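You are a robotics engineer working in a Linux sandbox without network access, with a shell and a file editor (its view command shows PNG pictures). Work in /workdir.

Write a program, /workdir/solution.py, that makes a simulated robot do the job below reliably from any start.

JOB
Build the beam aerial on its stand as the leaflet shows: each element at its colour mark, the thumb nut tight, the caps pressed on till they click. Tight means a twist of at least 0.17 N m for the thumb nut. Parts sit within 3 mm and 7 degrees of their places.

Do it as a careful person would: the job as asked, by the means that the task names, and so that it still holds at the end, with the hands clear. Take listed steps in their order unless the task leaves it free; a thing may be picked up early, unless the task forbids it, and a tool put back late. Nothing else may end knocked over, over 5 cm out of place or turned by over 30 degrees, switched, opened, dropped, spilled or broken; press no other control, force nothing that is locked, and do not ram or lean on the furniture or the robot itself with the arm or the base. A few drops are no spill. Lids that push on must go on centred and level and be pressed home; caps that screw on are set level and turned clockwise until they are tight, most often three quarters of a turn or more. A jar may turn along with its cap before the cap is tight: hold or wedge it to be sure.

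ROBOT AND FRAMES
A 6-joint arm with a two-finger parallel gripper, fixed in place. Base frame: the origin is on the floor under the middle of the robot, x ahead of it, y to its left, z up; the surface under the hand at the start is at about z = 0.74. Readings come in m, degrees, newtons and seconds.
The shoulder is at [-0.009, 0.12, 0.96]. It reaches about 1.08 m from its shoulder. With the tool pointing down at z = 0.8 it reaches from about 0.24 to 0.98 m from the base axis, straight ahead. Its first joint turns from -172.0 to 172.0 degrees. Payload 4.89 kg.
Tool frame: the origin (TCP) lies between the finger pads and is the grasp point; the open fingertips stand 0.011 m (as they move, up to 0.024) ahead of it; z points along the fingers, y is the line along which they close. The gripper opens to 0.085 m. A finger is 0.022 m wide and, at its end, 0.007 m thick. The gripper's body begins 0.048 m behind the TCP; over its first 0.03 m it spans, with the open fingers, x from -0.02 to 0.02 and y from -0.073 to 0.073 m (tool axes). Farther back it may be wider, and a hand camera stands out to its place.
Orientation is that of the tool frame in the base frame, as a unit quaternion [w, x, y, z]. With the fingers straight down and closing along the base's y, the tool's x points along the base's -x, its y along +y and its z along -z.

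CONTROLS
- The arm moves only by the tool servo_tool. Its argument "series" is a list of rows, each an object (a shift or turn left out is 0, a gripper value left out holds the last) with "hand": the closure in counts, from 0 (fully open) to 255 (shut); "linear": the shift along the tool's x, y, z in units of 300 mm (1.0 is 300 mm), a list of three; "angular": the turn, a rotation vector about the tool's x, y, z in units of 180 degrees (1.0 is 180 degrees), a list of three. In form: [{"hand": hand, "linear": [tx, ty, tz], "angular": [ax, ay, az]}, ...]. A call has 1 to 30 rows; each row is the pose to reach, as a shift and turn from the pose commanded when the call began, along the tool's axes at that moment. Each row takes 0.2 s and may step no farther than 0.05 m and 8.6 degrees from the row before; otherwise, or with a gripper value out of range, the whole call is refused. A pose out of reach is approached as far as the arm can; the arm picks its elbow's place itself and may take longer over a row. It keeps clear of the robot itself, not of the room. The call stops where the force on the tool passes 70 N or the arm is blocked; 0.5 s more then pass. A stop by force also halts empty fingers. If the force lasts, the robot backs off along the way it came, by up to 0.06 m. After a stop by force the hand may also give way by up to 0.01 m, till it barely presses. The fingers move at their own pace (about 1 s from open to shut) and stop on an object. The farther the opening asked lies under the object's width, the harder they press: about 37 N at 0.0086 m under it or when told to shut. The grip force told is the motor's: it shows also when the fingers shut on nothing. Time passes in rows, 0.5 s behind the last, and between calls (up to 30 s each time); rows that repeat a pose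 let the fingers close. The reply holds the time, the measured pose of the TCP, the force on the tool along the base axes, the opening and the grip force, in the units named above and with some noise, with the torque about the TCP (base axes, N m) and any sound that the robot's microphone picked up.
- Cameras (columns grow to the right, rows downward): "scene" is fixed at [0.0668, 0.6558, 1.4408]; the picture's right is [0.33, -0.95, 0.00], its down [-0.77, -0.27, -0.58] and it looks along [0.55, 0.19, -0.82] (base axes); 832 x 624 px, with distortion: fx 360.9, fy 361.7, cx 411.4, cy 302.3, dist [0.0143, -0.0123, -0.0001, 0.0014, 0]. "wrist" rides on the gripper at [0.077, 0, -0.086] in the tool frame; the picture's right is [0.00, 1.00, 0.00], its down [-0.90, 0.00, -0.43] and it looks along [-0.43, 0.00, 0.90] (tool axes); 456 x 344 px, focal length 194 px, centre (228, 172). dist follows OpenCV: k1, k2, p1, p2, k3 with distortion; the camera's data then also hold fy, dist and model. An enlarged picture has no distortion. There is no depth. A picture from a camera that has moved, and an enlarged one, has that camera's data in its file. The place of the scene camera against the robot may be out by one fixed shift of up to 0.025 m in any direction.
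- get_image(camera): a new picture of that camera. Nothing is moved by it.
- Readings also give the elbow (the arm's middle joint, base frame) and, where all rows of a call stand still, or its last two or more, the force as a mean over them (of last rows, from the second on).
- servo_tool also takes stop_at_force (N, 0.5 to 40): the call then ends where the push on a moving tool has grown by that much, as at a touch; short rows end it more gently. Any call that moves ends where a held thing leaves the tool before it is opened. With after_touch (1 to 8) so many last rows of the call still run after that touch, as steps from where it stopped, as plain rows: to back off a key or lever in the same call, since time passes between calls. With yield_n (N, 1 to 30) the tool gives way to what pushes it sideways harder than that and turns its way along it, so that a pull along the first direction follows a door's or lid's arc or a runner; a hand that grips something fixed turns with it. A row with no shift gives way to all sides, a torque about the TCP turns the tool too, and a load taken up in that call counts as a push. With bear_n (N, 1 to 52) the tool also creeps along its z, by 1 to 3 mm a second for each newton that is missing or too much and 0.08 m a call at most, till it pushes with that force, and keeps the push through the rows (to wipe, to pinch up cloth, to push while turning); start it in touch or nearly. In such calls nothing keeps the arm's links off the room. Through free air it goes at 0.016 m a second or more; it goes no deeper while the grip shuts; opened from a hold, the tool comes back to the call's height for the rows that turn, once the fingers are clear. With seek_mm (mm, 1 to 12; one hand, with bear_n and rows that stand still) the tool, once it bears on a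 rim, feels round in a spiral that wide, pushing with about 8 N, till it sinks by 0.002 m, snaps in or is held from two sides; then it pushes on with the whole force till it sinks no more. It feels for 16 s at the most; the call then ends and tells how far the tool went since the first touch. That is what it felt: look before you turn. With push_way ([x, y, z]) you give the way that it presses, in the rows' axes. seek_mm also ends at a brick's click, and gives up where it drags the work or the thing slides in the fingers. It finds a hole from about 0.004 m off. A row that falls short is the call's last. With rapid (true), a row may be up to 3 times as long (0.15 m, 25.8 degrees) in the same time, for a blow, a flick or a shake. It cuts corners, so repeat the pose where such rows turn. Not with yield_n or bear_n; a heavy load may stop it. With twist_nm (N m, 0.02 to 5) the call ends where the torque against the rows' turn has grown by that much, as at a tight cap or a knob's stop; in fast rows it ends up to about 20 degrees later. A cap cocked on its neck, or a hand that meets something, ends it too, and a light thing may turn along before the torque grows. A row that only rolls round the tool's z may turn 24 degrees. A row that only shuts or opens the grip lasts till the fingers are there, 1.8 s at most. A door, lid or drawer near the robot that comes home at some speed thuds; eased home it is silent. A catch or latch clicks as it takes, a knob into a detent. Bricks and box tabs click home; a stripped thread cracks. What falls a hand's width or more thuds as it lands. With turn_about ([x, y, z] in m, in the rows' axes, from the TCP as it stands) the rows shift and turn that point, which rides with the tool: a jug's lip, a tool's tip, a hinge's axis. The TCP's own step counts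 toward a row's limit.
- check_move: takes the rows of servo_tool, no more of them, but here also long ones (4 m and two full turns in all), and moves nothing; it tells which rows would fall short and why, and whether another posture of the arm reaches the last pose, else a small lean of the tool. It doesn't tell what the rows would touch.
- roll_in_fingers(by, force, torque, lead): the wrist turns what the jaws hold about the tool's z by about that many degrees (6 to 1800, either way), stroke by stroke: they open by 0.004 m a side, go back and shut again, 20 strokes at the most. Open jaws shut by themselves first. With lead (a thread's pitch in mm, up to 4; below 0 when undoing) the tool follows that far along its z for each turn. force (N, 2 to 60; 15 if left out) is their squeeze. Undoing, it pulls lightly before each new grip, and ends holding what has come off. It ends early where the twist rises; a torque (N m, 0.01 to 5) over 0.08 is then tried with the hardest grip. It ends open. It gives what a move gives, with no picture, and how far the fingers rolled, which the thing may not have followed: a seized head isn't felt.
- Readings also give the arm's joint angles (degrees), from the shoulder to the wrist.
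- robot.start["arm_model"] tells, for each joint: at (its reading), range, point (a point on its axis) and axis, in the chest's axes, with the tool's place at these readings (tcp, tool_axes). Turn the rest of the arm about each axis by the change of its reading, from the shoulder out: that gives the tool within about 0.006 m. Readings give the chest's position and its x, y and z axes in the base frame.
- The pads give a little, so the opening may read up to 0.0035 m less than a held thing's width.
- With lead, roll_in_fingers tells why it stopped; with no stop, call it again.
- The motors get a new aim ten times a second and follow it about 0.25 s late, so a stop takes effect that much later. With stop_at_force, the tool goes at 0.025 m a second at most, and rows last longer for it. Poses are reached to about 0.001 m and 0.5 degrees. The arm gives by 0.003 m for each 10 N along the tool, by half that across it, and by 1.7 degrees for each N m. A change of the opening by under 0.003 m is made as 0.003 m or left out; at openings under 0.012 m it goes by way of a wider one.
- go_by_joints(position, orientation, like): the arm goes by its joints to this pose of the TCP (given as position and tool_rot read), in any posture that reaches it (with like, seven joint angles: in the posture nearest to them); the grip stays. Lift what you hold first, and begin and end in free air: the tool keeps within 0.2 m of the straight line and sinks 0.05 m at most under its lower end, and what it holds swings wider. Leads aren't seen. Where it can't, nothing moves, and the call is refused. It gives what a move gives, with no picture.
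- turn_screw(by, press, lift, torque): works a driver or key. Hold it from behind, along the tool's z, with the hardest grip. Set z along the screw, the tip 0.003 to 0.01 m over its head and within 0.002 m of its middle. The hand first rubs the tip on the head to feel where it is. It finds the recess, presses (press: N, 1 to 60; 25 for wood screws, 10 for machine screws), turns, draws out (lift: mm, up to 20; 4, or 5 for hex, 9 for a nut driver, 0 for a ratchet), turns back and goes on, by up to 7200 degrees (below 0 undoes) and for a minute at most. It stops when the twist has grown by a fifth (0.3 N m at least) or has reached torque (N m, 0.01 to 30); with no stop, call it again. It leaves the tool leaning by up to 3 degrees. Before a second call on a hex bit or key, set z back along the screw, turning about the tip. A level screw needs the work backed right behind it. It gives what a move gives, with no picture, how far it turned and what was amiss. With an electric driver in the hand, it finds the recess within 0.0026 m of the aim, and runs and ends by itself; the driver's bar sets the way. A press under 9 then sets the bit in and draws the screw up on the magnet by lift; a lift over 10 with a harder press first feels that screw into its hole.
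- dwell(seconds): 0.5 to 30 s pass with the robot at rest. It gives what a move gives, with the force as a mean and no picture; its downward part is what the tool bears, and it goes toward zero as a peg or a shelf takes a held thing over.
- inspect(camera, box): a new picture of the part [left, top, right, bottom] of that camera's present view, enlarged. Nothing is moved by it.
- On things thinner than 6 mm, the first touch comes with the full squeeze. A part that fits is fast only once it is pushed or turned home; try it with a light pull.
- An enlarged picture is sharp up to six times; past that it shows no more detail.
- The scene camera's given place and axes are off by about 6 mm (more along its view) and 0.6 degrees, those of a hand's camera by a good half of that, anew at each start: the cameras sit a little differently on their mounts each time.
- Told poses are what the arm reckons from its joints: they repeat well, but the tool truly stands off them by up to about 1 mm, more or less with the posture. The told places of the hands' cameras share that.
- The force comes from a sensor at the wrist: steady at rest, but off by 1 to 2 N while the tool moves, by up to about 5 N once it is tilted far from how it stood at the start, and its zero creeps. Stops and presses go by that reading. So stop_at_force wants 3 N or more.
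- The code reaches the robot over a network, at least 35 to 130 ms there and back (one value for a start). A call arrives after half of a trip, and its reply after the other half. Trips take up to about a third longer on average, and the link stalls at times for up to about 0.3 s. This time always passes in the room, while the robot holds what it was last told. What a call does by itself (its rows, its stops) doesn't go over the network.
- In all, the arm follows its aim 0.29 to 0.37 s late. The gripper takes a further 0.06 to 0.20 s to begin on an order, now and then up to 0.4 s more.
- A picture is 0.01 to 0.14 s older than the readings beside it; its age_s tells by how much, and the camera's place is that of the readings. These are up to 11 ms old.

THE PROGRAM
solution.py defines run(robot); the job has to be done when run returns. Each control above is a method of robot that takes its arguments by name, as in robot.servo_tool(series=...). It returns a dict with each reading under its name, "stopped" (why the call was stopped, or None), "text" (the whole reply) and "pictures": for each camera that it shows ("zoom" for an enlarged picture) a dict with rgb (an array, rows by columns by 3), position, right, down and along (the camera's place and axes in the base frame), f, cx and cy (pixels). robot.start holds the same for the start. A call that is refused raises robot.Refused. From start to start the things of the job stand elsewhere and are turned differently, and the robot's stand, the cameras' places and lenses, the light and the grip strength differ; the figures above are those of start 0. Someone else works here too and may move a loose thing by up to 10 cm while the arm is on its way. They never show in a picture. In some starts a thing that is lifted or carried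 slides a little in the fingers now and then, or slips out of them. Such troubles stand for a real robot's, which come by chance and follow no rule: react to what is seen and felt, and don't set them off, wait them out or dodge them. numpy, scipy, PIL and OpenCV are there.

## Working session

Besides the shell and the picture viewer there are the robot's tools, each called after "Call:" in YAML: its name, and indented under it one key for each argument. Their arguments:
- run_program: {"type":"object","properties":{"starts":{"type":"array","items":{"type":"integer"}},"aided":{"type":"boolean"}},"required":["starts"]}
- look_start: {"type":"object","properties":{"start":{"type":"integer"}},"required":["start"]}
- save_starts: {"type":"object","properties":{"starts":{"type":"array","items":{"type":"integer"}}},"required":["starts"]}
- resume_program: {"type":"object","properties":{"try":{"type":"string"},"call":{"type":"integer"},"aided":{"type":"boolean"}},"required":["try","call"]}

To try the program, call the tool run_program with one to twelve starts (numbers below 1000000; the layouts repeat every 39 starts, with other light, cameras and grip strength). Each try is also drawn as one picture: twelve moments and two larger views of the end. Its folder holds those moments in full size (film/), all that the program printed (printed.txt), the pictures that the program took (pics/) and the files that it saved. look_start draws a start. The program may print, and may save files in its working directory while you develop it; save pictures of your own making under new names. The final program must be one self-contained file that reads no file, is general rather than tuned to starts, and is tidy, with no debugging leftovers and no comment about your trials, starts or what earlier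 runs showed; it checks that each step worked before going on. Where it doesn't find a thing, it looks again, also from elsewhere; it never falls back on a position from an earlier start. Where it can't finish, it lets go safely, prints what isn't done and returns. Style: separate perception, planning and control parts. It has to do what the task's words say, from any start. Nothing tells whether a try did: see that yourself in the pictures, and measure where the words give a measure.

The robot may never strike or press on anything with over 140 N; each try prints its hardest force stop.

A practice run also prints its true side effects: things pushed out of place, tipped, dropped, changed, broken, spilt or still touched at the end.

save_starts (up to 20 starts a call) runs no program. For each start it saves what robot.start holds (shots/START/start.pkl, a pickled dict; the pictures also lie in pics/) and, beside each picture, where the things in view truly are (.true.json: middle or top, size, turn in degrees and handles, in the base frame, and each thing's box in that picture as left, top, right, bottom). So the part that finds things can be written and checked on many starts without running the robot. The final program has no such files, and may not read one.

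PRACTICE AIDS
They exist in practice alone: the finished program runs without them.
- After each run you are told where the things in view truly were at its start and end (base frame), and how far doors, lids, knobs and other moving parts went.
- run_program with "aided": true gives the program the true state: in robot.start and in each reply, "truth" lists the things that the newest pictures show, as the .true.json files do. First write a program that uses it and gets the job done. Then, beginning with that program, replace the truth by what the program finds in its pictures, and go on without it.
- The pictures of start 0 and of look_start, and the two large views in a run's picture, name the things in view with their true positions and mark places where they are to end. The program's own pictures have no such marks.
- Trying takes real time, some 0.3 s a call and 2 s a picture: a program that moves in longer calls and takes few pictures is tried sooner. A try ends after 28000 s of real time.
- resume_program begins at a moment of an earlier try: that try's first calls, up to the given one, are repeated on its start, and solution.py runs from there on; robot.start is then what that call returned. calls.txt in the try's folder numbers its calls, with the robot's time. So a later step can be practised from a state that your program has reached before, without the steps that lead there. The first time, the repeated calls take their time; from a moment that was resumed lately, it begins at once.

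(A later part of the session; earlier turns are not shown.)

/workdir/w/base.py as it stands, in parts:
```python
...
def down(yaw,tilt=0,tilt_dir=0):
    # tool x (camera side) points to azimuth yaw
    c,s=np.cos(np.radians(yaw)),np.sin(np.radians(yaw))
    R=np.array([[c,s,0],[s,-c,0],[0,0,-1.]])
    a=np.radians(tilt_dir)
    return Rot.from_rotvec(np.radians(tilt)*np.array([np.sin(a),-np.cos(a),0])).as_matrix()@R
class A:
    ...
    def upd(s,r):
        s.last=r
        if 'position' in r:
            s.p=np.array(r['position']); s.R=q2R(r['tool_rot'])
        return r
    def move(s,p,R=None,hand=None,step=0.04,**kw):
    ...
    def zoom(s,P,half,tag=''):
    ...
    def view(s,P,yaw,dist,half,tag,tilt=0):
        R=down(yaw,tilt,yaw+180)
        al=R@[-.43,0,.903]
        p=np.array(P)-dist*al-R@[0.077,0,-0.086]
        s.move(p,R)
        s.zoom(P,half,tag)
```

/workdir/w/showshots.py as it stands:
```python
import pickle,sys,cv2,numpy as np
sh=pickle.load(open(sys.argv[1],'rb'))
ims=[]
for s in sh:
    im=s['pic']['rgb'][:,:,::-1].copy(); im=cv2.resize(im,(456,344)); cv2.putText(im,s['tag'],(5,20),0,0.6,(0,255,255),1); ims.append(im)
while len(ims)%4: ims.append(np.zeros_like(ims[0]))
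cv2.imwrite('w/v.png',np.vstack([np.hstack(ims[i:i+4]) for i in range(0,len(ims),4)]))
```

Call:
run_program:
  starts: [5]

```text
start 5: the program ran to its end; ended at 35 s after 36 calls; force stops 0; side effects: none; picture: runs/005_start5/film.png
truly, at the start (base frame, m): aerial boom middle [0.291, 0.521, 0.764], turned -59.0 degrees; element saddle middle [0.791, 0.237, 0.75], turned 55.0 degrees; red element middle [0.235, 0.782, 0.747], turned -38.0 degrees; element saddle middle [0.544, 0.507, 0.75], turned -91.0 degrees; gold element middle [0.114, 0.883, 0.747], turned -143.0 degrees; element saddle middle [0.471, 0.321, 0.75], turned -171.0 degrees; green element middle [0.328, 0.744, 0.747], turned -38.0 degrees; element saddle middle [0.709, 0.171, 0.75], turned -3.0 degrees; blue element middle [0.168, 0.774, 0.747], turned -45.0 degrees; element saddle middle [0.665, 0.339, 0.75], turned -158.0 degrees; purple element middle [0.36, 0.682, 0.747], turned -34.0 degrees; thumb nut middle [0.526, 0.354, 0.747], turned -13.0 degrees; keeper cap middle [0.678, 0.425, 0.748], turned 67.0 degrees; keeper cap middle [0.813, 0.427, 0.748], turned -61.0 degrees; keeper cap middle [0.856, 0.496, 0.748], turned 42.0 degrees; keeper cap middle [0.75, 0.285, 0.748], turned 113.0 degrees
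truly, at the end (base frame, m): aerial boom middle [0.291, 0.521, 0.764], turned -59.0 degrees; element saddle middle [0.791, 0.237, 0.75], turned 55.0 degrees; red element middle [0.235, 0.782, 0.747], turned -38.0 degrees; element saddle middle [0.544, 0.507, 0.75], turned -91.0 degrees; gold element middle [0.114, 0.883, 0.747], turned -143.0 degrees; element saddle middle [0.471, 0.321, 0.75], turned -171.0 degrees; green element middle [0.328, 0.744, 0.747], turned -38.0 degrees; element saddle middle [0.709, 0.171, 0.75], turned -3.0 degrees; blue element middle [0.168, 0.774, 0.747], turned -45.0 degrees; element saddle middle [0.665, 0.339, 0.75], turned -158.0 degrees; purple element middle [0.36, 0.682, 0.747], turned -34.0 degrees; thumb nut middle [0.526, 0.354, 0.747], turned -13.0 degrees; keeper cap middle [0.678, 0.425, 0.748], turned 67.0 degrees; keeper cap middle [0.813, 0.427, 0.748], turned -61.0 degrees; keeper cap middle [0.856, 0.496, 0.748], turned 42.0 degrees; keeper cap middle [0.75, 0.285, 0.748], turned 113.0 degrees
move [0.5 0.1 1.1] [0.5001, 0.0998, 1.0998] None real 0.7 []
move [0.5 0.1 1.1] [0.5003, 0.0995, 1.1009] None real 0.4 []
move [0.5 0.1 1.1] [0.4997, 0.1003, 1.0991] None real 0.4 []
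move [0.4  0.3  0.95] [0.3999, 0.2996, 0.9493] None real 0.5 []
0 0.0853 0.0 12.5
128 0.0418 0.1 14.2
170 0.0279 0.1 15.5
200 0.018 0.1 16.9
225 0.0099 0.1 18.2
255 0.0 35.8 19.3
move [0.42 0.32 0.93] [0.4204, 0.3208, 0.9295] None real 0.2 []
[0.22984738 0.34321319 0.02822518] [0.4, 0.5, 0.6] [-0.08, 0.04, 0.01]
move [0.42 0.32 0.93] [0.42, 0.3191, 0.9308] None real 0.2 []
[-0.31770327 -0.131597    0.17800723] [1.1, 0.4, 0.0] [-0.06, 0.15, -0.01]
move [0.42 0.32 0.93] [0.4203, 0.3206, 0.9299] None real 0.2 []
[ 0.14977633 -0.06203939 -0.43925764] [0.3, 0.0, 0.5] [0.0, 0.03, 0.0]
move [0.42 0.32 0.93] [0.4198, 0.3199, 0.9298] None real 0.4 []
[0.18593394 0.44888424 0.13401735] [0.1, 0.3, -0.2] [-0.04, 0.01, 0.0]
move [0.42 0.32 0.93] [0.4196, 0.3199, 0.9297] None real 0.2 []
[-0.27383751 -0.23749801  0.17800717] [-0.3, 0.1, 0.5] [-0.02, -0.05, -0.01]
move [0.42 0.32 0.93] [0.4197, 0.32, 0.9298] None real 0.2 []
[-0.31741004 -0.13147555  0.13401775] [-0.1, 0.2, 0.4] [-0.02, -0.01, -0.01]
[0.4197, 0.32, 0.9298] [0.0, -0.384, 0.924, -0.003] [25.7, 4.4, 0.0, 118.2, 122.7, 90.3, -19.4] [-0.2, 0.2, 0.5]
[0.4197, 0.32, 0.9298] [0.0, -0.384, 0.924, -0.003] [25.7, 4.4, 0.0, 118.2, 122.7, 90.3, -19.4] [-0.1, 0.2, 0.4]
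[0.4197, 0.32, 0.9298] [0.0, -0.384, 0.924, -0.003] [25.7, 4.4, 0.0, 118.2, 122.7, 90.3, -19.4] [0.0, 0.2, 0.7]
[0.4197, 0.32, 0.9298] [0.0, -0.384, 0.924, -0.003]
[0.4197, 0.32, 0.9298] [0.0, -0.384, 0.924, -0.003]
[0.4197, 0.32, 0.9298] [0.0, -0.384, 0.924, -0.003]
[0.4195, 0.3191, 0.9298] [0.0, -0.384, 0.924, -0.003]
[0.4195, 0.3187, 0.9299] [0.0, -0.384, 0.924, -0.003]
[0.4195, 0.3187, 0.9299] [0.0, -0.384, 0.924, -0.003]
[0.4195, 0.3187, 0.9299] [0.0, -0.384, 0.924, -0.003]
[0.4195, 0.3187, 0.9299] [0.0, -0.384, 0.924, -0.003]
[0.4195, 0.3187, 0.9299] [0.0, -0.384, 0.924, -0.003]
{'stopped': None, 'text': 'would fall short: row 1 (row 1: joint 3 at its end (1 is at the shoulder); short by 0.18 m and 0.0 degrees; no clear posture reaches the last pose from here)', 'would fall short': 'row 1 (row 1: joint 3 at its end (1 is at the shoulder); short by 0.18 m and 0.0 degrees; no clear posture reaches the last pose from here)', 'pictures': {}}
```

```bash
cd /workdir; d=$(ls -d runs/* | tail -1); cat $d/printed.txt; python3 w/showshots.py $d/shots.pkl
```

```text
move [0.5 0.1 1.1] [0.5001, 0.0998, 1.0998] None real 0.7 []
move [0.5 0.1 1.1] [0.5003, 0.0995, 1.1009] None real 0.4 []
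move [0.5 0.1 1.1] [0.4997, 0.1003, 1.0991] None real 0.4 []
move [0.4  0.3  0.95] [0.3999, 0.2996, 0.9493] None real 0.5 []
0 0.0853 0.0 12.5
128 0.0418 0.1 14.2
170 0.0279 0.1 15.5
200 0.018 0.1 16.9
225 0.0099 0.1 18.2
255 0.0 35.8 19.3
move [0.42 0.32 0.93] [0.4204, 0.3208, 0.9295] None real 0.2 []
[0.22984738 0.34321319 0.02822518] [0.4, 0.5, 0.6] [-0.08, 0.04, 0.01]
move [0.42 0.32 0.93] [0.42, 0.3191, 0.9308] None real 0.2 []
[-0.31770327 -0.131597    0.17800723] [1.1, 0.4, 0.0] [-0.06, 0.15, -0.01]
move [0.42 0.32 0.93] [0.4203, 0.3206, 0.9299] None real 0.2 []
[ 0.14977633 -0.06203939 -0.43925764] [0.3, 0.0, 0.5] [0.0, 0.03, 0.0]
move [0.42 0.32 0.93] [0.4198, 0.3199, 0.9298] None real 0.4 []
[0.18593394 0.44888424 0.13401735] [0.1, 0.3, -0.2] [-0.04, 0.01, 0.0]
move [0.42 0.32 0.93] [0.4196, 0.3199, 0.9297] None real 0.2 []
[-0.27383751 -0.23749801  0.17800717] [-0.3, 0.1, 0.5] [-0.02, -0.05, -0.01]
move [0.42 0.32 0.93] [0.4197, 0.32, 0.9298] None real 0.2 []
[-0.31741004 -0.13147555  0.13401775] [-0.1, 0.2, 0.4] [-0.02, -0.01, -0.01]
[0.4197, 0.32, 0.9298] [0.0, -0.384, 0.924, -0.003] [25.7, 4.4, 0.0, 118.2, 122.7, 90.3, -19.4] [-0.2, 0.2, 0.5]
[0.4197, 0.32, 0.9298] [0.0, -0.384, 0.924, -0.003] [25.7, 4.4, 0.0, 118.2, 122.7, 90.3, -19.4] [-0.1, 0.2, 0.4]
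[0.4197, 0.32, 0.9298] [0.0, -0.384, 0.924, -0.003] [25.7, 4.4, 0.0, 118.2, 122.7, 90.3, -19.4] [0.0, 0.2, 0.7]
[0.4197, 0.32, 0.9298] [0.0, -0.384, 0.924, -0.003]
[0.4197, 0.32, 0.9298] [0.0, -0.384, 0.924, -0.003]
[0.4197, 0.32, 0.9298] [0.0, -0.384, 0.924, -0.003]
[0.4195, 0.3191, 0.9298] [0.0, -0.384, 0.924, -0.003]
[0.4195, 0.3187, 0.9299] [0.0, -0.384, 0.924, -0.003]
[0.4195, 0.3187, 0.9299] [0.0, -0.384, 0.924, -0.003]
[0.4195, 0.3187, 0.9299] [0.0, -0.384, 0.924, -0.003]
[0.4195, 0.3187, 0.9299] [0.0, -0.384, 0.924, -0.003]
[0.4195, 0.3187, 0.9299] [0.0, -0.384, 0.924, -0.003]
{'stopped': None, 'text': 'would fall short: row 1 (row 1: joint 3 at its end (1 is at the shoulder); short by 0.18 m and 0.0 degrees; no clear posture reaches the last pose from here)', 'would fall short': 'row 1 (row 1: joint 3 at its end (1 is at the shoulder); short by 0.18 m and 0.0 degrees; no clear posture reaches the last pose from here)', 'pictures': {}}
```

View /workdir/w/v.png

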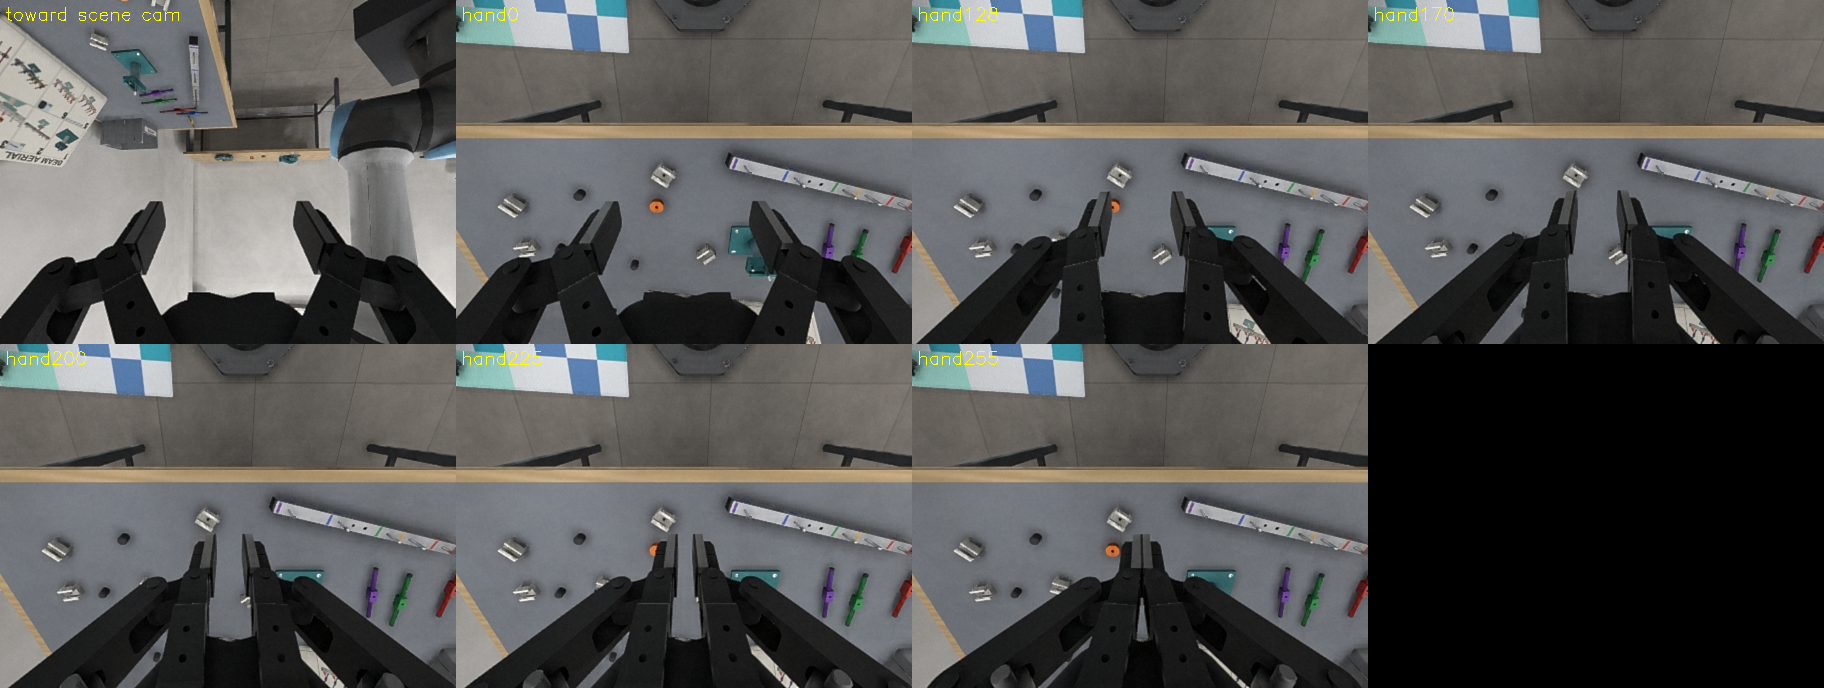

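```bash
cd /workdir; cat w/base.py > solution.py; cat >> solution.py <<'EOF'
def run(robot):
    a=A(robot)
    cp=a.p.copy(); cR=a.R.copy(); log=[]
    def go(p,R,tag,reps=0,n=None,**kw):
        nonlocal cp,cR
        d=cR.T@(np.array(p)-cp); w=Rot.from_matrix(cR.T@R).as_rotvec()
        n=n or max(1,int(np.ceil(max(np.linalg.norm(d)/0.04,np.degrees(np.linalg.norm(w))/8))))
        rows=[dict(linear=list(d*min(k,n)/n/0.3),angular=list(w*min(k,n)/n/np.pi)) for k in range(1,n+1+reps)]
        r=a.upd(robot.servo_tool(series=rows,**kw)); cp=np.array(p); cR=R
        print(tag,'err mm',np.round((a.p-cp)*1e3,1),'deg',np.round(Rot.from_matrix(a.R@cR.T).as_rotvec(degrees=True),2),r['time_s'],r['stopped'],r['ft_force'])
    R=down(225); p=np.array([0.4,0.3,0.95])
    go(p,R,'far')
    go(p,R,'stay',reps=4)
    for st in (0.0002,0.0005,0.001,0.002,0.005):
        for k in range(8):
            p=p+[st,0,0]; go(p,R,'x%g'%st)
    for k in range(8):
        p=p+[0,0,-0.002]; go(p,R,'z2')
    for k in range(4):
        p=p+[0,0,0.01]; go(p,R,'z10 slow',n=10)
    for k in range(4):
        p=p+[0,0,-0.01]; go(p,R,'z10 stop',stop_at_force=5)
    for k in range(4):
        p=p+[0,0,0.01]; go(p,R,'z10 reps',reps=5)
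    for k in range(6):
        R=down(225+0.5*k); go(p,R,'yaw')
    for k in range(6):
        go(p+[0.05*(k%2),0,0],R,'back and forth')
EOF
```

```text
(no output)
```

Call:
run_program:
  starts: [5]
  aided: true

```text
start 5: the program ran to its end; ended at 79 s after 74 calls; force stops 0; side effects: none; picture: runs/006_start5/film.png
truly, at the start (base frame, m): aerial boom middle [0.291, 0.521, 0.764], turned -59.0 degrees; element saddle middle [0.791, 0.237, 0.75], turned 55.0 degrees; red element middle [0.235, 0.782, 0.747], turned -38.0 degrees; element saddle middle [0.544, 0.507, 0.75], turned -91.0 degrees; gold element middle [0.114, 0.883, 0.747], turned -143.0 degrees; element saddle middle [0.471, 0.321, 0.75], turned -171.0 degrees; green element middle [0.328, 0.744, 0.747], turned -38.0 degrees; element saddle middle [0.709, 0.171, 0.75], turned -3.0 degrees; blue element middle [0.168, 0.774, 0.747], turned -45.0 degrees; element saddle middle [0.665, 0.339, 0.75], turned -158.0 degrees; purple element middle [0.36, 0.682, 0.747], turned -34.0 degrees; thumb nut middle [0.526, 0.354, 0.747], turned -13.0 degrees; keeper cap middle [0.678, 0.425, 0.748], turned 67.0 degrees; keeper cap middle [0.813, 0.427, 0.748], turned -61.0 degrees; keeper cap middle [0.856, 0.496, 0.748], turned 42.0 degrees; keeper cap middle [0.75, 0.285, 0.748], turned 113.0 degrees
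truly, at the end (base frame, m): aerial boom middle [0.291, 0.521, 0.764], turned -59.0 degrees; element saddle middle [0.791, 0.237, 0.75], turned 55.0 degrees; red element middle [0.235, 0.782, 0.747], turned -38.0 degrees; element saddle middle [0.544, 0.507, 0.75], turned -91.0 degrees; gold element middle [0.114, 0.883, 0.747], turned -143.0 degrees; element saddle middle [0.471, 0.321, 0.75], turned -171.0 degrees; green element middle [0.328, 0.744, 0.747], turned -38.0 degrees; element saddle middle [0.709, 0.171, 0.75], turned -3.0 degrees; blue element middle [0.168, 0.774, 0.747], turned -45.0 degrees; element saddle middle [0.665, 0.339, 0.75], turned -158.0 degrees; purple element middle [0.36, 0.682, 0.747], turned -34.0 degrees; thumb nut middle [0.526, 0.354, 0.747], turned -13.0 degrees; keeper cap middle [0.678, 0.425, 0.748], turned 67.0 degrees; keeper cap middle [0.813, 0.427, 0.748], turned -61.0 degrees; keeper cap middle [0.856, 0.496, 0.748], turned 42.0 degrees; keeper cap middle [0.75, 0.285, 0.748], turned 113.0 degrees
.3]
z2 err mm [-0.5 -0.1 -0.4] deg [-0.04  0.11 -0.08] 41.1 None [0.6, 0.1, 0.5]
z2 err mm [-0.5  0.  -0.5] deg [-0.04  0.11 -0.08] 42.1 None [0.7, -0.4, -0.2]
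z2 err mm [-0.7  0.  -0.4] deg [-0.04  0.11 -0.08] 42.9 None [0.9, -0.3, 0.2]
z2 err mm [-0.3 -0.1 -0.4] deg [-0.04  0.11 -0.08] 43.8 None [0.7, 0.2, 0.2]
z2 err mm [-0.5 -0.2 -0.6] deg [-0.04  0.11 -0.08] 44.6 None [0.3, 0.4, 0.8]
z2 err mm [-0.2 -0.1 -0.3] deg [-0.04  0.11 -0.08] 45.5 None [0.4, 0.5, 1.0]
z10 slow err mm [-0.5 -0.2 -0.5] deg [-0.04  0.11 -0.08] 48.2 None [0.5, -0.2, -0.2]
z10 slow err mm [-0.8 -0.1  0.3] deg [-0.04  0.11 -0.08] 50.8 None [0.8, 0.3, 0.3]
z10 slow err mm [-1.  -0.4  0. ] deg [-0.04  0.11 -0.08] 53.6 None [1.3, 0.1, -0.2]
z10 slow err mm [-1.1 -0.5  0. ] deg [-0.04  0.11 -0.08] 56.2 None [0.9, 0.0, -0.4]
z10 stop err mm [-0.8 -0.1  0.1] deg [-0.04  0.11 -0.08] 57.3 None [0.3, -0.1, 1.1]
z10 stop err mm [-0.8 -0.2  0. ] deg [-0.04  0.11 -0.08] 58.4 None [-0.2, -0.4, 1.0]
z10 stop err mm [-0.7 -0.2  0. ] deg [-0.04  0.11 -0.08] 59.4 None [1.2, -0.2, 0.1]
z10 stop err mm [-0.8 -0.3  0.4] deg [-0.04  0.11 -0.08] 60.5 None [-0.4, 0.1, 0.7]
z10 reps err mm [-0.5 -0.1 -0.3] deg [-0.04  0.11 -0.08] 62.3 None [0.8, 0.4, 0.2]
z10 reps err mm [-0.6 -0.1 -0.6] deg [-0.04  0.11 -0.08] 64.2 None [0.3, -0.4, -0.2]
z10 reps err mm [-0.3 -0.3 -0.3] deg [-0.04  0.11 -0.08] 66.0 None [0.1, -0.2, -0.2]
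z10 reps err mm [-0.8 -0.5  0. ] deg [-0.04  0.11 -0.08] 67.9 None [0.1, -0.4, -0.4]
yaw err mm [-0.8 -0.5  0. ] deg [-0.04  0.11 -0.08] 68.7 None [0.3, -0.6, -0.4]
yaw err mm [-0.8 -0.5  0.1] deg [-0.04  0.11 -0.07] 69.6 None [-0.1, -0.5, -0.1]
yaw err mm [-0.8 -0.5  0.1] deg [-0.04  0.11 -0.1 ] 70.4 None [0.3, -0.1, -0.2]
yaw err mm [-0.8 -0.5  0.1] deg [-0.05  0.11 -0.09] 71.3 None [0.5, -0.4, -0.2]
yaw err mm [-0.8 -0.5  0.1] deg [-0.05  0.11 -0.08] 72.1 None [0.7, -0.3, 0.1]
yaw err mm [-0.8 -0.5  0.1] deg [-0.05  0.1  -0.11] 73.0 None [1.1, -0.1, -0.2]
back and forth err mm [-0.8 -0.5  0.1] deg [-0.05  0.1  -0.11] 73.8 None [1.1, -0.1, 0.4]
back and forth err mm [-0.4  0.3 -0.3] deg [-0.09  0.21 -0.11] 74.9 None [1.0, -0.1, 0.2]
back and forth err mm [-0.4 -0.2 -0.1] deg [-0.1  -0.05 -0.11] 76.0 None [0.3, -0.2, 0.5]
back and forth err mm [ 0.  -0.6  0. ] deg [-0.09  0.21 -0.11] 77.0 None [0.1, -1.2, 0.2]
back and forth err mm [-1.  -0.4 -0.3] deg [-0.1  -0.05 -0.11] 78.1 None [0.8, -0.5, 0.3]
back and forth err mm [-0.1 -0.3  0. ] deg [-0.09  0.21 -0.11] 79.1 None [0.3, 0.1, -0.3]
```

```bash
cd /workdir; d=$(ls -d runs/* | tail -1); head -50 $d/printed.txt
```

```text
far err mm [-0.3  0.3 -0.2] deg [-0.38 -0.28 -0.08] 2.6 None [0.6, 0.1, -0.5]
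stay err mm [-0.2  0.2 -0.1] deg [-0.04  0.11 -0.08] 4.3 None [0.6, 0.2, 0.1]
x0.0002 err mm [-0.4  0.2 -0.1] deg [-0.04  0.11 -0.08] 5.2 None [0.3, 0.0, 0.2]
x0.0002 err mm [-0.6  0.2 -0.1] deg [-0.04  0.11 -0.08] 6.0 None [0.3, 0.0, -0.1]
x0.0002 err mm [ 0.  -0.8  0.1] deg [-0.04  0.11 -0.08] 6.9 None [1.0, 0.6, 0.1]
x0.0002 err mm [-0.2 -0.8  0.1] deg [-0.04  0.11 -0.08] 7.7 None [0.8, 0.4, 0.1]
x0.0002 err mm [-0.4 -0.8  0.1] deg [-0.04  0.11 -0.08] 8.6 None [0.9, 0.4, 0.2]
x0.0002 err mm [ 0.   0.  -0.2] deg [-0.04  0.11 -0.08] 9.4 None [0.6, 0.8, 0.1]
x0.0002 err mm [-0.2  0.  -0.2] deg [-0.04  0.11 -0.08] 10.3 None [0.6, 0.6, 0.4]
x0.0002 err mm [-0.4  0.  -0.2] deg [-0.04  0.11 -0.08] 11.2 None [0.4, 0.8, 0.2]
x0.0005 err mm [-0.9  0.  -0.2] deg [-0.04  0.11 -0.08] 12.0 None [0.4, 0.5, 0.1]
x0.0005 err mm [ 0.2 -0.2 -0.3] deg [-0.04  0.11 -0.08] 12.9 None [-0.1, 0.1, 0.2]
x0.0005 err mm [-0.3 -0.2 -0.2] deg [-0.04  0.11 -0.08] 13.7 None [-0.1, 0.5, 0.4]
x0.0005 err mm [-0.8 -0.2 -0.2] deg [-0.04  0.11 -0.08] 14.6 None [-0.2, 0.3, 0.2]
x0.0005 err mm [ 0.1 -0.5 -0.2] deg [-0.04  0.11 -0.08] 15.4 None [0.4, 0.9, 0.1]
x0.0005 err mm [-0.4 -0.5 -0.2] deg [-0.04  0.11 -0.08] 16.3 None [0.3, 0.8, 0.2]
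x0.0005 err mm [-0.2  0.3 -0.2] deg [-0.04  0.11 -0.08] 17.1 None [0.7, 0.5, 0.7]
x0.0005 err mm [-0.1 -0.6  0. ] deg [-0.04  0.11 -0.08] 18.0 None [0.4, 0.9, 0.7]
x0.001 err mm [-0.3  0.2 -0.1] deg [-0.04  0.11 -0.08] 18.8 None [0.5, 0.6, 0.3]
x0.001 err mm [ 0.2 -0.1 -0.1] deg [-0.04  0.11 -0.08] 19.7 None [0.1, 0.2, 0.4]
x0.001 err mm [ 0.8  0.  -0.2] deg [-0.04  0.11 -0.08] 20.6 None [0.0, -0.2, -0.7]
x0.001 err mm [-0.3  0.  -0.2] deg [-0.04  0.11 -0.08] 21.4 None [-0.1, -0.4, -0.6]
x0.001 err mm [ 0.  -0.2 -0.2] deg [-0.04  0.11 -0.08] 22.3 None [0.2, 0.1, -0.3]
x0.001 err mm [-0.3  0.3 -0.1] deg [-0.04  0.11 -0.08] 23.2 None [0.1, 0.4, -0.1]
x0.001 err mm [ 0.2  0.  -0.1] deg [-0.04  0.11 -0.08] 24.1 None [0.2, 0.0, 0.0]
x0.001 err mm [-0.1 -0.9  0. ] deg [-0.04  0.11 -0.08] 24.9 None [0.4, -0.1, 0.5]
x0.002 err mm [ 0.2 -0.3 -0.2] deg [-0.04  0.11 -0.08] 25.8 None [0.3, 0.2, -0.2]
x0.002 err mm [-0.4 -0.3 -0.3] deg [-0.04  0.11 -0.08] 26.6 None [0.1, -0.6, 0.4]
x0.002 err mm [-0.1  0.1 -0.3] deg [-0.04  0.11 -0.08] 27.5 None [0.4, 0.3, 0.5]
x0.002 err mm [ 0.  -0.7 -0.2] deg [-0.04  0.11 -0.08] 28.3 None [0.8, 0.6, 0.4]
x0.002 err mm [ 0.2  0.  -0.1] deg [-0.04  0.11 -0.08] 29.2 None [-0.2, -0.1, 0.8]
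x0.002 err mm [-0.4 -0.2 -0.3] deg [-0.04  0.11 -0.08] 30.0 None [0.0, -0.1, 0.3]
x0.002 err mm [-0.3  0.2 -0.2] deg [-0.04  0.11 -0.08] 30.9 None [0.0, 0.3, -0.1]
x0.002 err mm [-0.3 -0.5 -0.2] deg [-0.04  0.11 -0.08] 31.7 None [-0.5, 0.1, 0.8]
x0.005 err mm [ 0.2 -0.2 -0.2] deg [-0.04  0.11 -0.08] 32.6 None [0.6, 0.2, 0.7]
x0.005 err mm [-0.3 -0.4 -0.2] deg [-0.04  0.11 -0.08] 33.4 None [0.9, 0.2, 0.5]
x0.005 err mm [-0.4 -0.4 -0.4] deg [-0.04  0.11 -0.08] 34.3 None [0.9, -0.3, 0.5]
x0.005 err mm [-0.4 -0.4 -0.4] deg [-0.04  0.11 -0.08] 35.2 None [0.3, 0.7, 0.2]
x0.005 err mm [-0.1 -0.1 -0.4] deg [-0.04  0.11 -0.08] 36.0 None [-0.1, -0.2, -0.8]
x0.005 err mm [-0.5 -0.3 -0.3] deg [-0.04  0.11 -0.08] 36.9 None [-0.1, 0.3, 0.2]
x0.005 err mm [-0.3 -0.4 -0.1] deg [-0.04  0.11 -0.08] 37.7 None [0.2, 0.0, 0.6]
x0.005 err mm [-0.8 -0.4 -0.3] deg [-0.04  0.11 -0.08] 38.6 None [1.0, 0.6, 0.1]
z2 err mm [-0.6 -0.1 -0.2] deg [-0.04  0.11 -0.08] 39.4 None [0.4, -0.1, 0.4]
z2 err mm [-0.4 -0.1 -0.3] deg [-0.04  0.11 -0.08] 40.3 None [0.6, 0.4, 0.3]
z2 err mm [-0.5 -0.1 -0.4] deg [-0.04  0.11 -0.08] 41.1 None [0.6, 0.1, 0.5]
z2 err mm [-0.5  0.  -0.5] deg [-0.04  0.11 -0.08] 42.1 None [0.7, -0.4, -0.2]
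z2 err mm [-0.7  0.  -0.4] deg [-0.04  0.11 -0.08] 42.9 None [0.9, -0.3, 0.2]
z2 err mm [-0.3 -0.1 -0.4] deg [-0.04  0.11 -0.08] 43.8 None [0.7, 0.2, 0.2]
z2 err mm [-0.5 -0.2 -0.6] deg [-0.04  0.11 -0.08] 44.6 None [0.3, 0.4, 0.8]
z2 err mm [-0.2 -0.1 -0.3] deg [-0.04  0.11 -0.08] 45.5 None [0.4, 0.5, 1.0]
```

```bash
cd /workdir; mkdir -p w/src; cat > w/src/a_geometry.py <<'EOF'
import itertools
from dataclasses import dataclass, field

import cv2
import numpy as np
from scipy import ndimage
from scipy.spatial import ConvexHull
from scipy.spatial.transform import Rotation

MM = 1e-3
X, Y, Z = np.eye(3)


# =============================================================================
# Geometry: poses are 4 x 4 matrices, lengths metres, angles degrees
# =============================================================================

def pose(position=(0, 0, 0), rotation=None):
    matrix = np.eye(4)
    matrix[:3, 3] = position
    if rotation is not None:
        matrix[:3, :3] = rotation
    return matrix


def shift(x=0.0, y=0.0, z=0.0):
    return pose((x, y, z))


def turn(axis, degrees):
    return pose(rotation=Rotation.from_rotvec(np.radians(degrees) * np.asarray(axis, float)).as_matrix())


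def screw(six):
    """The pose of a shift (three values) and a rotation vector (three, in radians)."""
    return pose(six[:3], cv2.Rodrigues(np.asarray(six[3:6], float))[0])


def inverse(matrix):
    return pose(-matrix[:3, :3].T @ matrix[:3, 3], matrix[:3, :3].T)


def apply(matrix, points):
    return np.asarray(points, float) @ matrix[:3, :3].T + matrix[:3, 3]


def place(matrix):
    return matrix[:3, 3].copy()


def rotation_vector(matrix):
    return Rotation.from_matrix(matrix[:3, :3]).as_rotvec()


def angle_of(matrix):
    return float(np.degrees(np.linalg.norm(rotation_vector(matrix))))


def unit(vector):
    vector = np.asarray(vector, float)
    return vector / np.maximum(np.linalg.norm(vector, axis=-1, keepdims=True), 1e-12)


def bearing(vector):
    return float(np.degrees(np.arctan2(vector[1], vector[0])))


def heading(degrees):
    return np.array([np.cos(np.radians(degrees)), np.sin(np.radians(degrees)), 0.0])


def wrap(degrees, period=360.0):
    return (degrees + period / 2) % period - period / 2


def flat_distance(a, b):
    return float(np.hypot(a[0] - b[0], a[1] - b[1]))


def blend(start, end, fraction):
    """The pose that lies this far along the straight way between two poses."""
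    step = inverse(start) @ end
    return start @ screw(fraction * np.r_[place(step), rotation_vector(step)])


class Solid:
    """A convex body, given by its corners in millimetres."""

    def __init__(self, corners):
        self.corners = np.asarray(corners, float) * MM
        hull = ConvexHull(self.corners)
        self.planes = np.unique(np.round(hull.equations, 7), axis=0)
        self.ridges = []
        for i, triangle in enumerate(hull.simplices):
            for k, j in enumerate(hull.neighbors[i]):
                first, second = hull.equations[i, :3], hull.equations[j, :3]
                if j > i and first @ second < 0.99999:
                    self.ridges.append((*self.corners[np.delete(triangle, k)], first, second))

    def distance(self, points):
        """How far points lie outside (never overrated); below zero inside."""
        return (points @ self.planes[:, :3].T + self.planes[:, 3]).max(axis=-1)

    def hides(self, points, eye):
        """Which points are out of sight from the eye because of this body."""
        height = points @ self.planes[:, :3].T + self.planes[:, 3] + 0.03 * MM
        rate = (eye - points) @ self.planes[:, :3].T
        rate[np.abs(rate) < 1e-12] = 1e-12
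        crossing = -height / rate
        enter = np.where(rate < 0, crossing, 0.0).max(axis=1)
        leave = np.where(rate > 0, crossing, 1.0).min(axis=1)
        return np.maximum(enter, 0.0) < np.minimum(leave, 1.0)


def block(xs, ys, zs):
    return Solid(list(itertools.product(xs, ys, zs)))


def prism(axis, span, outline):
    """An outline in the two other axes, drawn out along this axis (0, 1 or 2)."""
    return Solid([np.insert(np.array(corner, float), axis, end) for corner in outline for end in span])


def circle(radius, centre, axis=2, sides=32):
    angles = np.arange(sides) * 2 * np.pi / sides
    return np.insert(radius * np.c_[np.cos(angles), np.sin(angles)], axis, 0.0, axis=1) + centre


def lathe(profile, centre=(0, 0, 0), axis=2, sides=32):
    """A round body from pairs of radius and place along its axis."""
    return Solid(np.vstack([circle(radius, centre + along * np.eye(3)[axis], axis, sides)
                            for radius, along in profile]))


class Shape:
    """Convex bodies and outlines drawn on them (holes, marks), with points along all their edges."""

    def __init__(self, solids, outlines=(), spacing=0.8):
        self.solids = list(solids)
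        corners = np.vstack([solid.corners for solid in self.solids])
        self.low, self.high = corners.min(axis=0), corners.max(axis=0)
        ridges = [ridge + (False,) for solid in self.solids for ridge in solid.ridges]
        for outline, normal in outlines:
            outline = np.asarray(outline, float) * MM
            ridges += [(a, b, normal, normal, True) for a, b in zip(outline, np.roll(outline, -1, axis=0))]
        rows = []
        for a, b, first, second, drawn in ridges:
            count = max(1, round(np.linalg.norm(b - a) / (spacing * MM)))
            along = (np.arange(count)[:, None] + 0.5) / count
            rows.append(np.c_[a + along * (b - a), np.tile(np.r_[unit(b - a), first, second, drawn], (count, 1))])
        rows = np.vstack(rows)
        points, tangents, first, second, drawn = np.split(rows, [3, 6, 9, 12], axis=1)
        drawn = drawn[:, 0] > 0
        sharp = drawn | ((first * second).sum(axis=1) < np.cos(np.radians(25)))
        filled = self._filled_share(points, tangents, first)
        keep = (filled < 0.95) & (drawn | ~sharp | (np.abs(filled - 0.5) > 0.045))
        self.points, self.tangents, self.sharp = points[keep], tangents[keep], sharp[keep]
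        self.first, self.second = first[keep], second[keep]

    def _filled_share(self, points, tangents, normals):
        """How much of a small ring round each edge point is material: a half on a mere seam."""
        angles = (np.arange(36) + 0.37)[:, None, None] * np.pi / 18
        ring = points + 0.05 * MM * (np.cos(angles) * normals + np.sin(angles) * np.cross(tangents, normals))
        inside = np.zeros(ring.shape[:2], bool)
        for solid in self.solids:
            near = solid.distance(points) < 0.1 * MM
            inside[:, near] |= solid.distance(ring[:, near]) < 0
        return inside.mean(axis=0)

    def distance(self, points):
        return np.min([solid.distance(points) for solid in self.solids], axis=0)

    def hides(self, points, eye):
        return np.any([solid.hides(points, eye) for solid in self.solids], axis=0)

    def seen_from(self, eye):
        """Indices of the edge points that show from the eye: creases that face it, and outlines."""
        sight = unit(eye - self.points)
        first, second = (sight * self.first).sum(axis=1), (sight * self.second).sum(axis=1)
        index = np.flatnonzero(np.where(self.sharp, np.maximum(first, second) > 0.03, first * second < 0))
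        return index[~self.hides(self.points[index], eye)]

    def box_corners(self):
        return np.array(list(itertools.product(*zip(self.low, self.high))))
EOF
cat > w/fit0.py <<'EOF'
exec(open('/workdir/w/src/a_geometry.py').read())
import pickle
class View:
    def __init__(s,pic,corr=np.eye(4)):
        s.rgb=pic['rgb']; s.f,s.cx,s.cy=pic['f'],pic['cx'],pic['cy']
        U,_,V=np.linalg.svd(np.array([pic['right'],pic['down'],pic['along']]).T)
        s.told=pose(pic['position'],U@V); s.pose=s.told@corr
        s.im=cv2.GaussianBlur(s.rgb.astype('f4'),(0,0),0.8)
    def px(s,c): return c[...,:2]/c[...,2:]*s.f+[s.cx,s.cy]
    def project(s,P): return s.px(apply(inverse(s.pose),P))
    def ray(s,uv): return s.pose[:3,:3]@unit([(uv[0]-s.cx)/s.f,(uv[1]-s.cy)/s.f,1])
def tri(obs):
    A=np.zeros((3,3));b=np.zeros(3)
    for v,uv in obs:
        d=v.ray(uv);M=np.eye(3)-np.outer(d,d);A+=M;b+=M@place(v.pose)
    return np.linalg.solve(A,b)
def overlay(v,shape,T,sc=2):
    im=cv2.resize(v.rgb[:,:,::-1],None,fx=sc,fy=sc,interpolation=cv2.INTER_CUBIC)
    i=shape.seen_from(place(inverse(T)@v.pose))
    for u in v.project(apply(T,shape.points[i])): cv2.circle(im,tuple(np.round((u+0.5)*sc-0.5).astype(int).tolist()),1,(0,0,255),-1)
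    return im
EOF
cat > w/t1.py <<'EOF'
exec(open('/workdir/w/fit0.py').read())
sh=pickle.load(open('runs/004_start0/shots.pkl','rb'))
V={s['tag']:View(s['pic']) for s in sh}
def T(*o): 
    p=tri([(V[t],uv) for t,uv in o]); return p
stud=T(('stand180',(229,112)),('stand230',(785-456,151)),('stand280',(1265-912,244)),('stand130',(1496-1368,155)),('standside',(304,575-344)))
pin=T(('stand180',(167,144)),('stand230',(688-456,115)),('stand280',(1209-912,146)),('stand130',(1519-1368,204)),('standside',(225,515-344)))
sa=T(('stand180',(90,43)),('stand230',(636-456,120)),('stand280',(1099-912,78)),('standside',(185,405-344)))
sb=T(('stand180',(372,1)),('standside',(381,404-344)))
sc=T(('stand280',(1349-912,159)),('stand130',(1621-1368,149)))
print(stud,pin,sa,sb,sc, np.linalg.norm((stud-pin)[:2]))
F=pose([*stud[:2],0.74])@turn(Z,bearing(pin-stud))
print([np.round(apply(inverse(F),p)*1e3,1) for p in (stud,pin,sa,sb,sc)], bearing(pin-stud))
for k in V: print(k,V[k].f)
EOF
python3 w/t1.py
```

```text
[0.41738702 0.52048198 0.83082405] [0.43378002 0.50418414 0.81132698] [0.44464655 0.49401128 0.77443185] [0.40989789 0.56984079 0.7419292 ] [0.42104607 0.51762024 0.82372223] 0.023116014639469537
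[array([ 0. , -0. , 90.8]), array([23.1, -0. , 71.3]), array([38. ,  0.4, 34.4]), array([-40.1,  29.7,   1.9]), array([ 4.6,  0.6, 83.7])] -44.833210908295726
stand180 687.5
stand230 685.3
stand280 687.5
stand130 685.3
standside 574.9
boom 709.4
boomside 369.9
saddle 1235.0
saddle side 1361.0
saddle side2 1361.0
nut 1550.9
nut side 1700.0
cap 1550.9
cap side 1700.0
el 1148.0
el side 1148.0
```

```bash
cd /workdir; cat >> w/t1.py <<'EOF'
def onz(t,uv,z,F=F):
    v=V[t];d=v.ray(uv);p=place(v.pose)+d*(0.74+z*MM-place(v.pose)[2])/d[2];return np.round(apply(inverse(F),p)*1e3,1)
print('screws',onz('stand180',(90,43),6),onz('stand230',(180,120),6),onz('stand280',(187,78),6),onz('stand280',(437,159),6),onz('stand130',(253,149),6),onz('standside',(185,61),6),onz('standside',(381,60),6))
print('plate',onz('stand280',(150,70),5),onz('stand180',(52,35),5),onz('stand130',(281,170),5))
def ony(t,uv,y,F=F):
    v=V[t];G=inverse(F)@v.pose;d=G[:3,:3]@v.pose[:3,:3].T@v.ray(uv);p=place(G)+d*(y*MM-place(G)[1])/d[1];return np.round(p*1e3,1)
print('side',[ony('standside',uv,-16) for uv in ((198,95),(410,95),(196,118),(412,120),(210,142),(400,142))])
print('stud',[ony('standside',uv,0) for uv in ((290,170),(313,170),(255,60),(334,60),(216,160),(233,160))])
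cv2.imwrite('w/v.png',np.vstack([np.hstack([cv2.resize(V[k].rgb[:,:,::-1],None,fx=2,fy=2,interpolation=cv2.INTER_CUBIC) for k in r]) for r in (('stand230','stand280'),('standside','boomside'))]))
EOF
python3 w/t1.py | tail -4
```

```text
screws [ 38.5 -29.3   6. ] [39.3 27.6  6. ] [40.5 27.9  6. ] [-38.5 -29.9   6. ] [37.9 29.7  6. ] [39.3 25.3  6. ] [-38.9  24.7   6. ]
plate [50.1 37.1  5. ] [ 46.  -40.4   5. ] [47.9 39.6  5. ]
side [array([ 30.9, -16. ,  54.3]), array([-31.8, -16. ,  54.3]), array([ 31.2, -16. ,  62.6]), array([-31. , -16. ,  63.3]), array([ 27.1, -16. ,  70.8]), array([-26.5, -16. ,  70.8])]
stud [array([ 3. ,  0. , 70.7]), array([-4. ,  0. , 70.7]), array([12.8,  0. , 27.2]), array([-14.3,   0. ,  27.2]), array([25.7,  0. , 67.1]), array([20.5,  0. , 67.1])]
```

View /workdir/w/v.png

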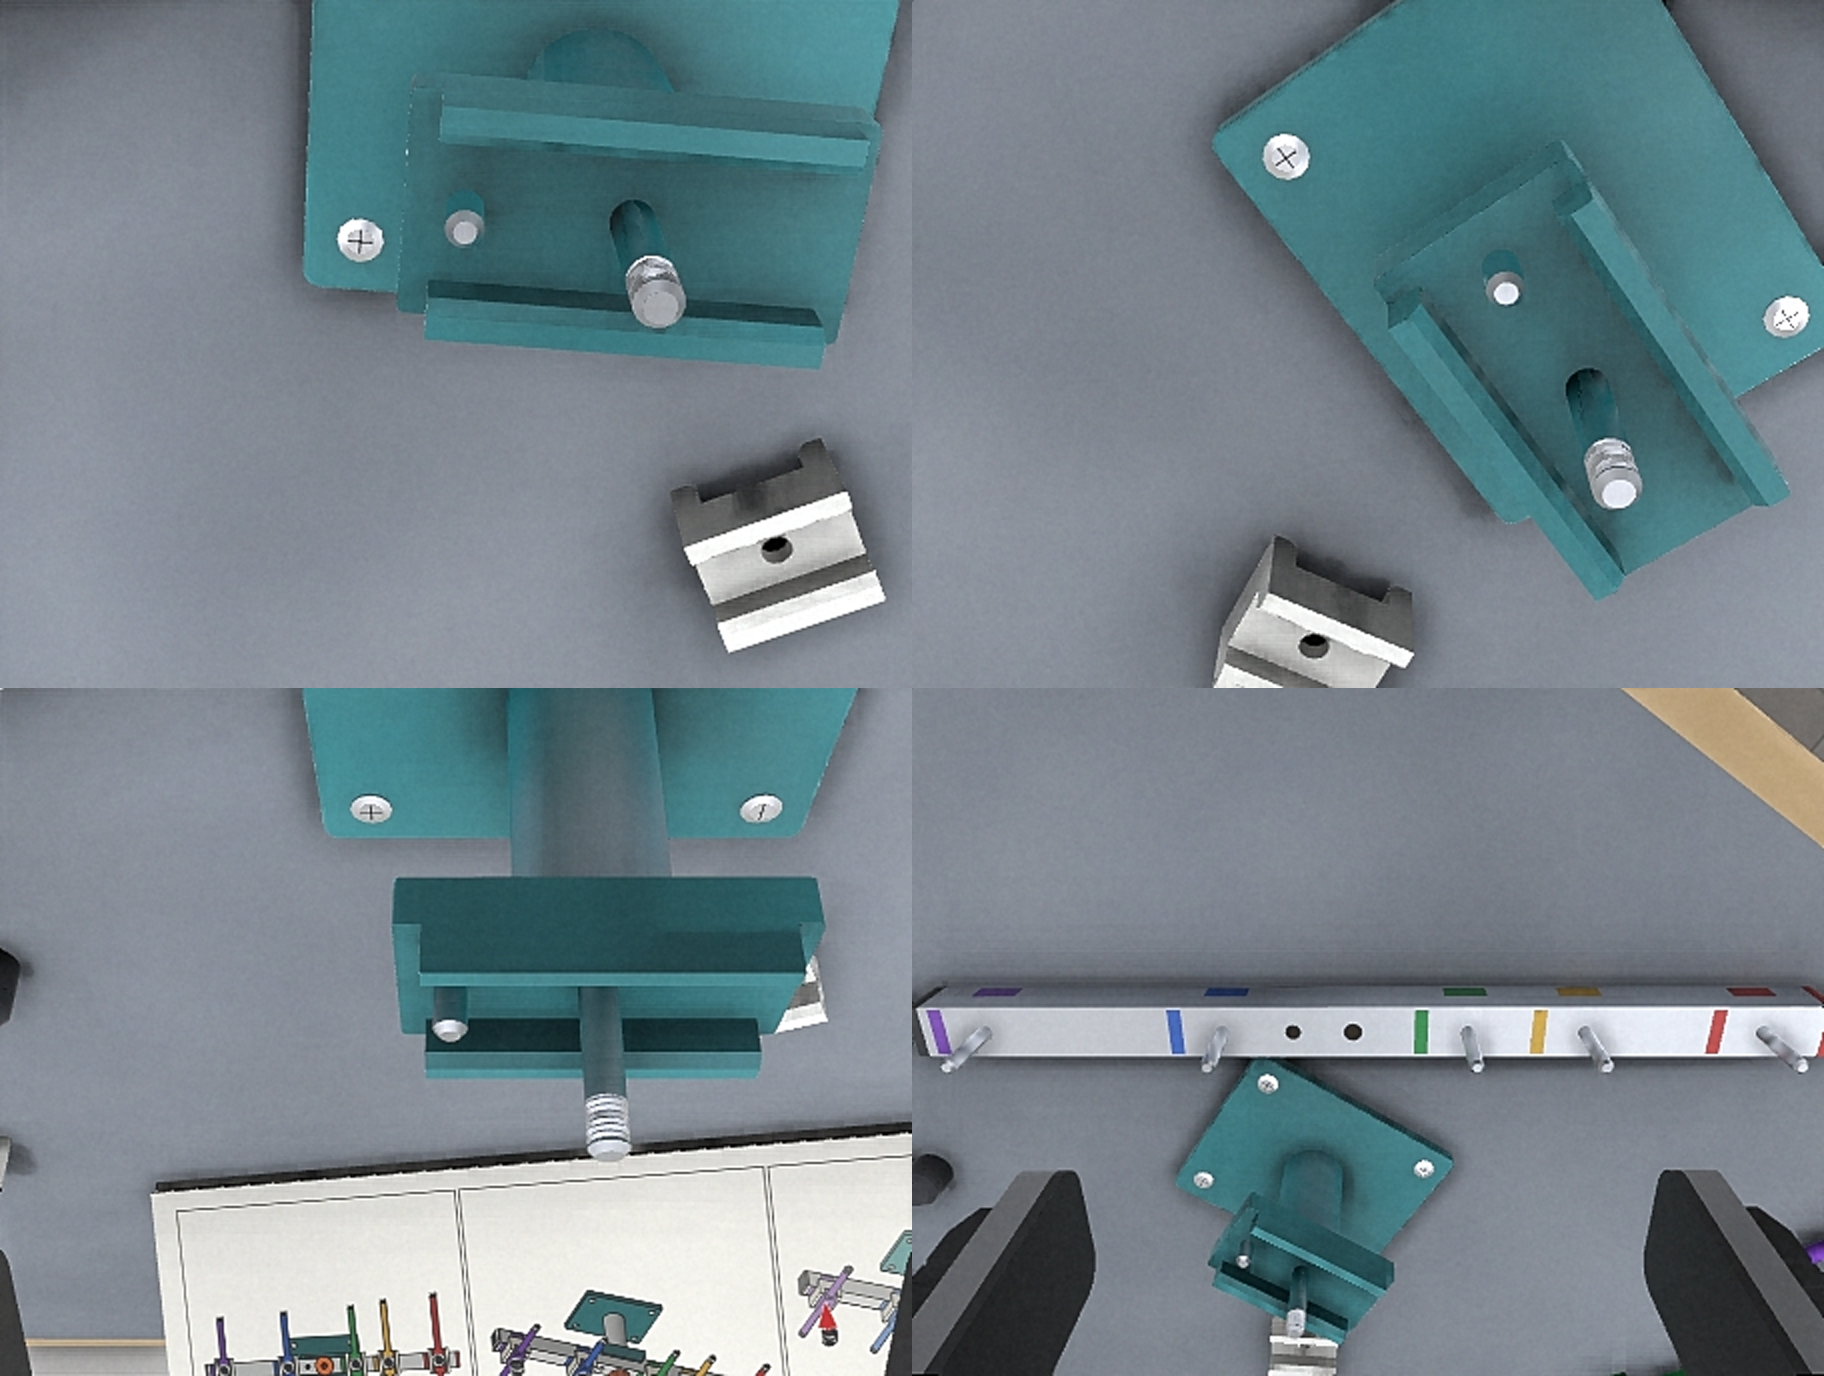

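```bash
cd /workdir; cat w/base.py > solution.py; cat >> solution.py <<'EOF'
def run(robot):
    a=A(robot)
    a.move(a.p+[0,0,-0.05])
    def fingers(tag):
        for h in (0,100,170,200,235):
            r=a.upd(robot.servo_tool(series=[dict(hand=h)]))
            w=r['opening']
            a.zoom(a.p+a.R@[0,0,0.01],max(0.025,w*0.5),'finger'); a.shots[-1]['op']=w
        a.upd(robot.servo_tool(series=[dict(hand=0)]))
    S=[0.4174,0.5205,0.78]
    for yaw in (90,135,180,225,270,315,350):
        a.view(S,yaw,0.22,0.065,'stand')
    for yaw in (300,260,225,190,150):
        a.view(S,yaw,0.24,0.065,'stand',tilt=30)
    a.view(S,225,0.35,0.065,'stand')
    u=np.array([np.cos(np.radians(-12)),np.sin(np.radians(-12)),0])
    for x in (-0.14,-0.06,0.02,0.07,0.14):
        a.view(np.array([0.381,0.453,0.765])+x*u,258,0.25,0.04,'boom')
    for x in (0.14,0.07,0.02,-0.06,-0.14):
        a.view(np.array([0.381,0.453,0.765])+x*u,240,0.23,0.04,'boom',tilt=25)
    for x in (-0.14,-0.06,0.02,0.07,0.14):
        a.view(np.array([0.381,0.453,0.765])+x*u,150,0.25,0.04,'boom')
    for tag,P,half in (('saddle',[0.65,0.289,0.75],0.025),('nut',[0.549,0.302,0.747],0.02),('cap',[0.584,0.487,0.748],0.018)):
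        for yaw in (100,147,190,237,290):
            a.view(P,yaw,0.19,half,tag)
        for yaw in (237,190,147):
            a.view(P,yaw,0.22,half,tag,tilt=35)
        a.move(a.p+[0,0,0.1])
    a.move([0.72,0.2,0.85],down(200)); fingers('f')
    a.move([0.4,0.45,0.97],down(225))
    for yaw in (200,240,287,330):
        a.view([0.185,0.6,0.747],yaw,0.19,0.025,'el')
    a.view([0.185,0.6,0.747],287,0.19,0.06,'el')
    a.view([0.185,0.6,0.747],287,0.2,0.025,'el',tilt=35)
    a.view([0.185,0.6,0.747],230,0.2,0.06,'el',tilt=35)
    pickle.dump(a.shots,open('shots.pkl','wb'))
EOF
```

```text
(no output)
```

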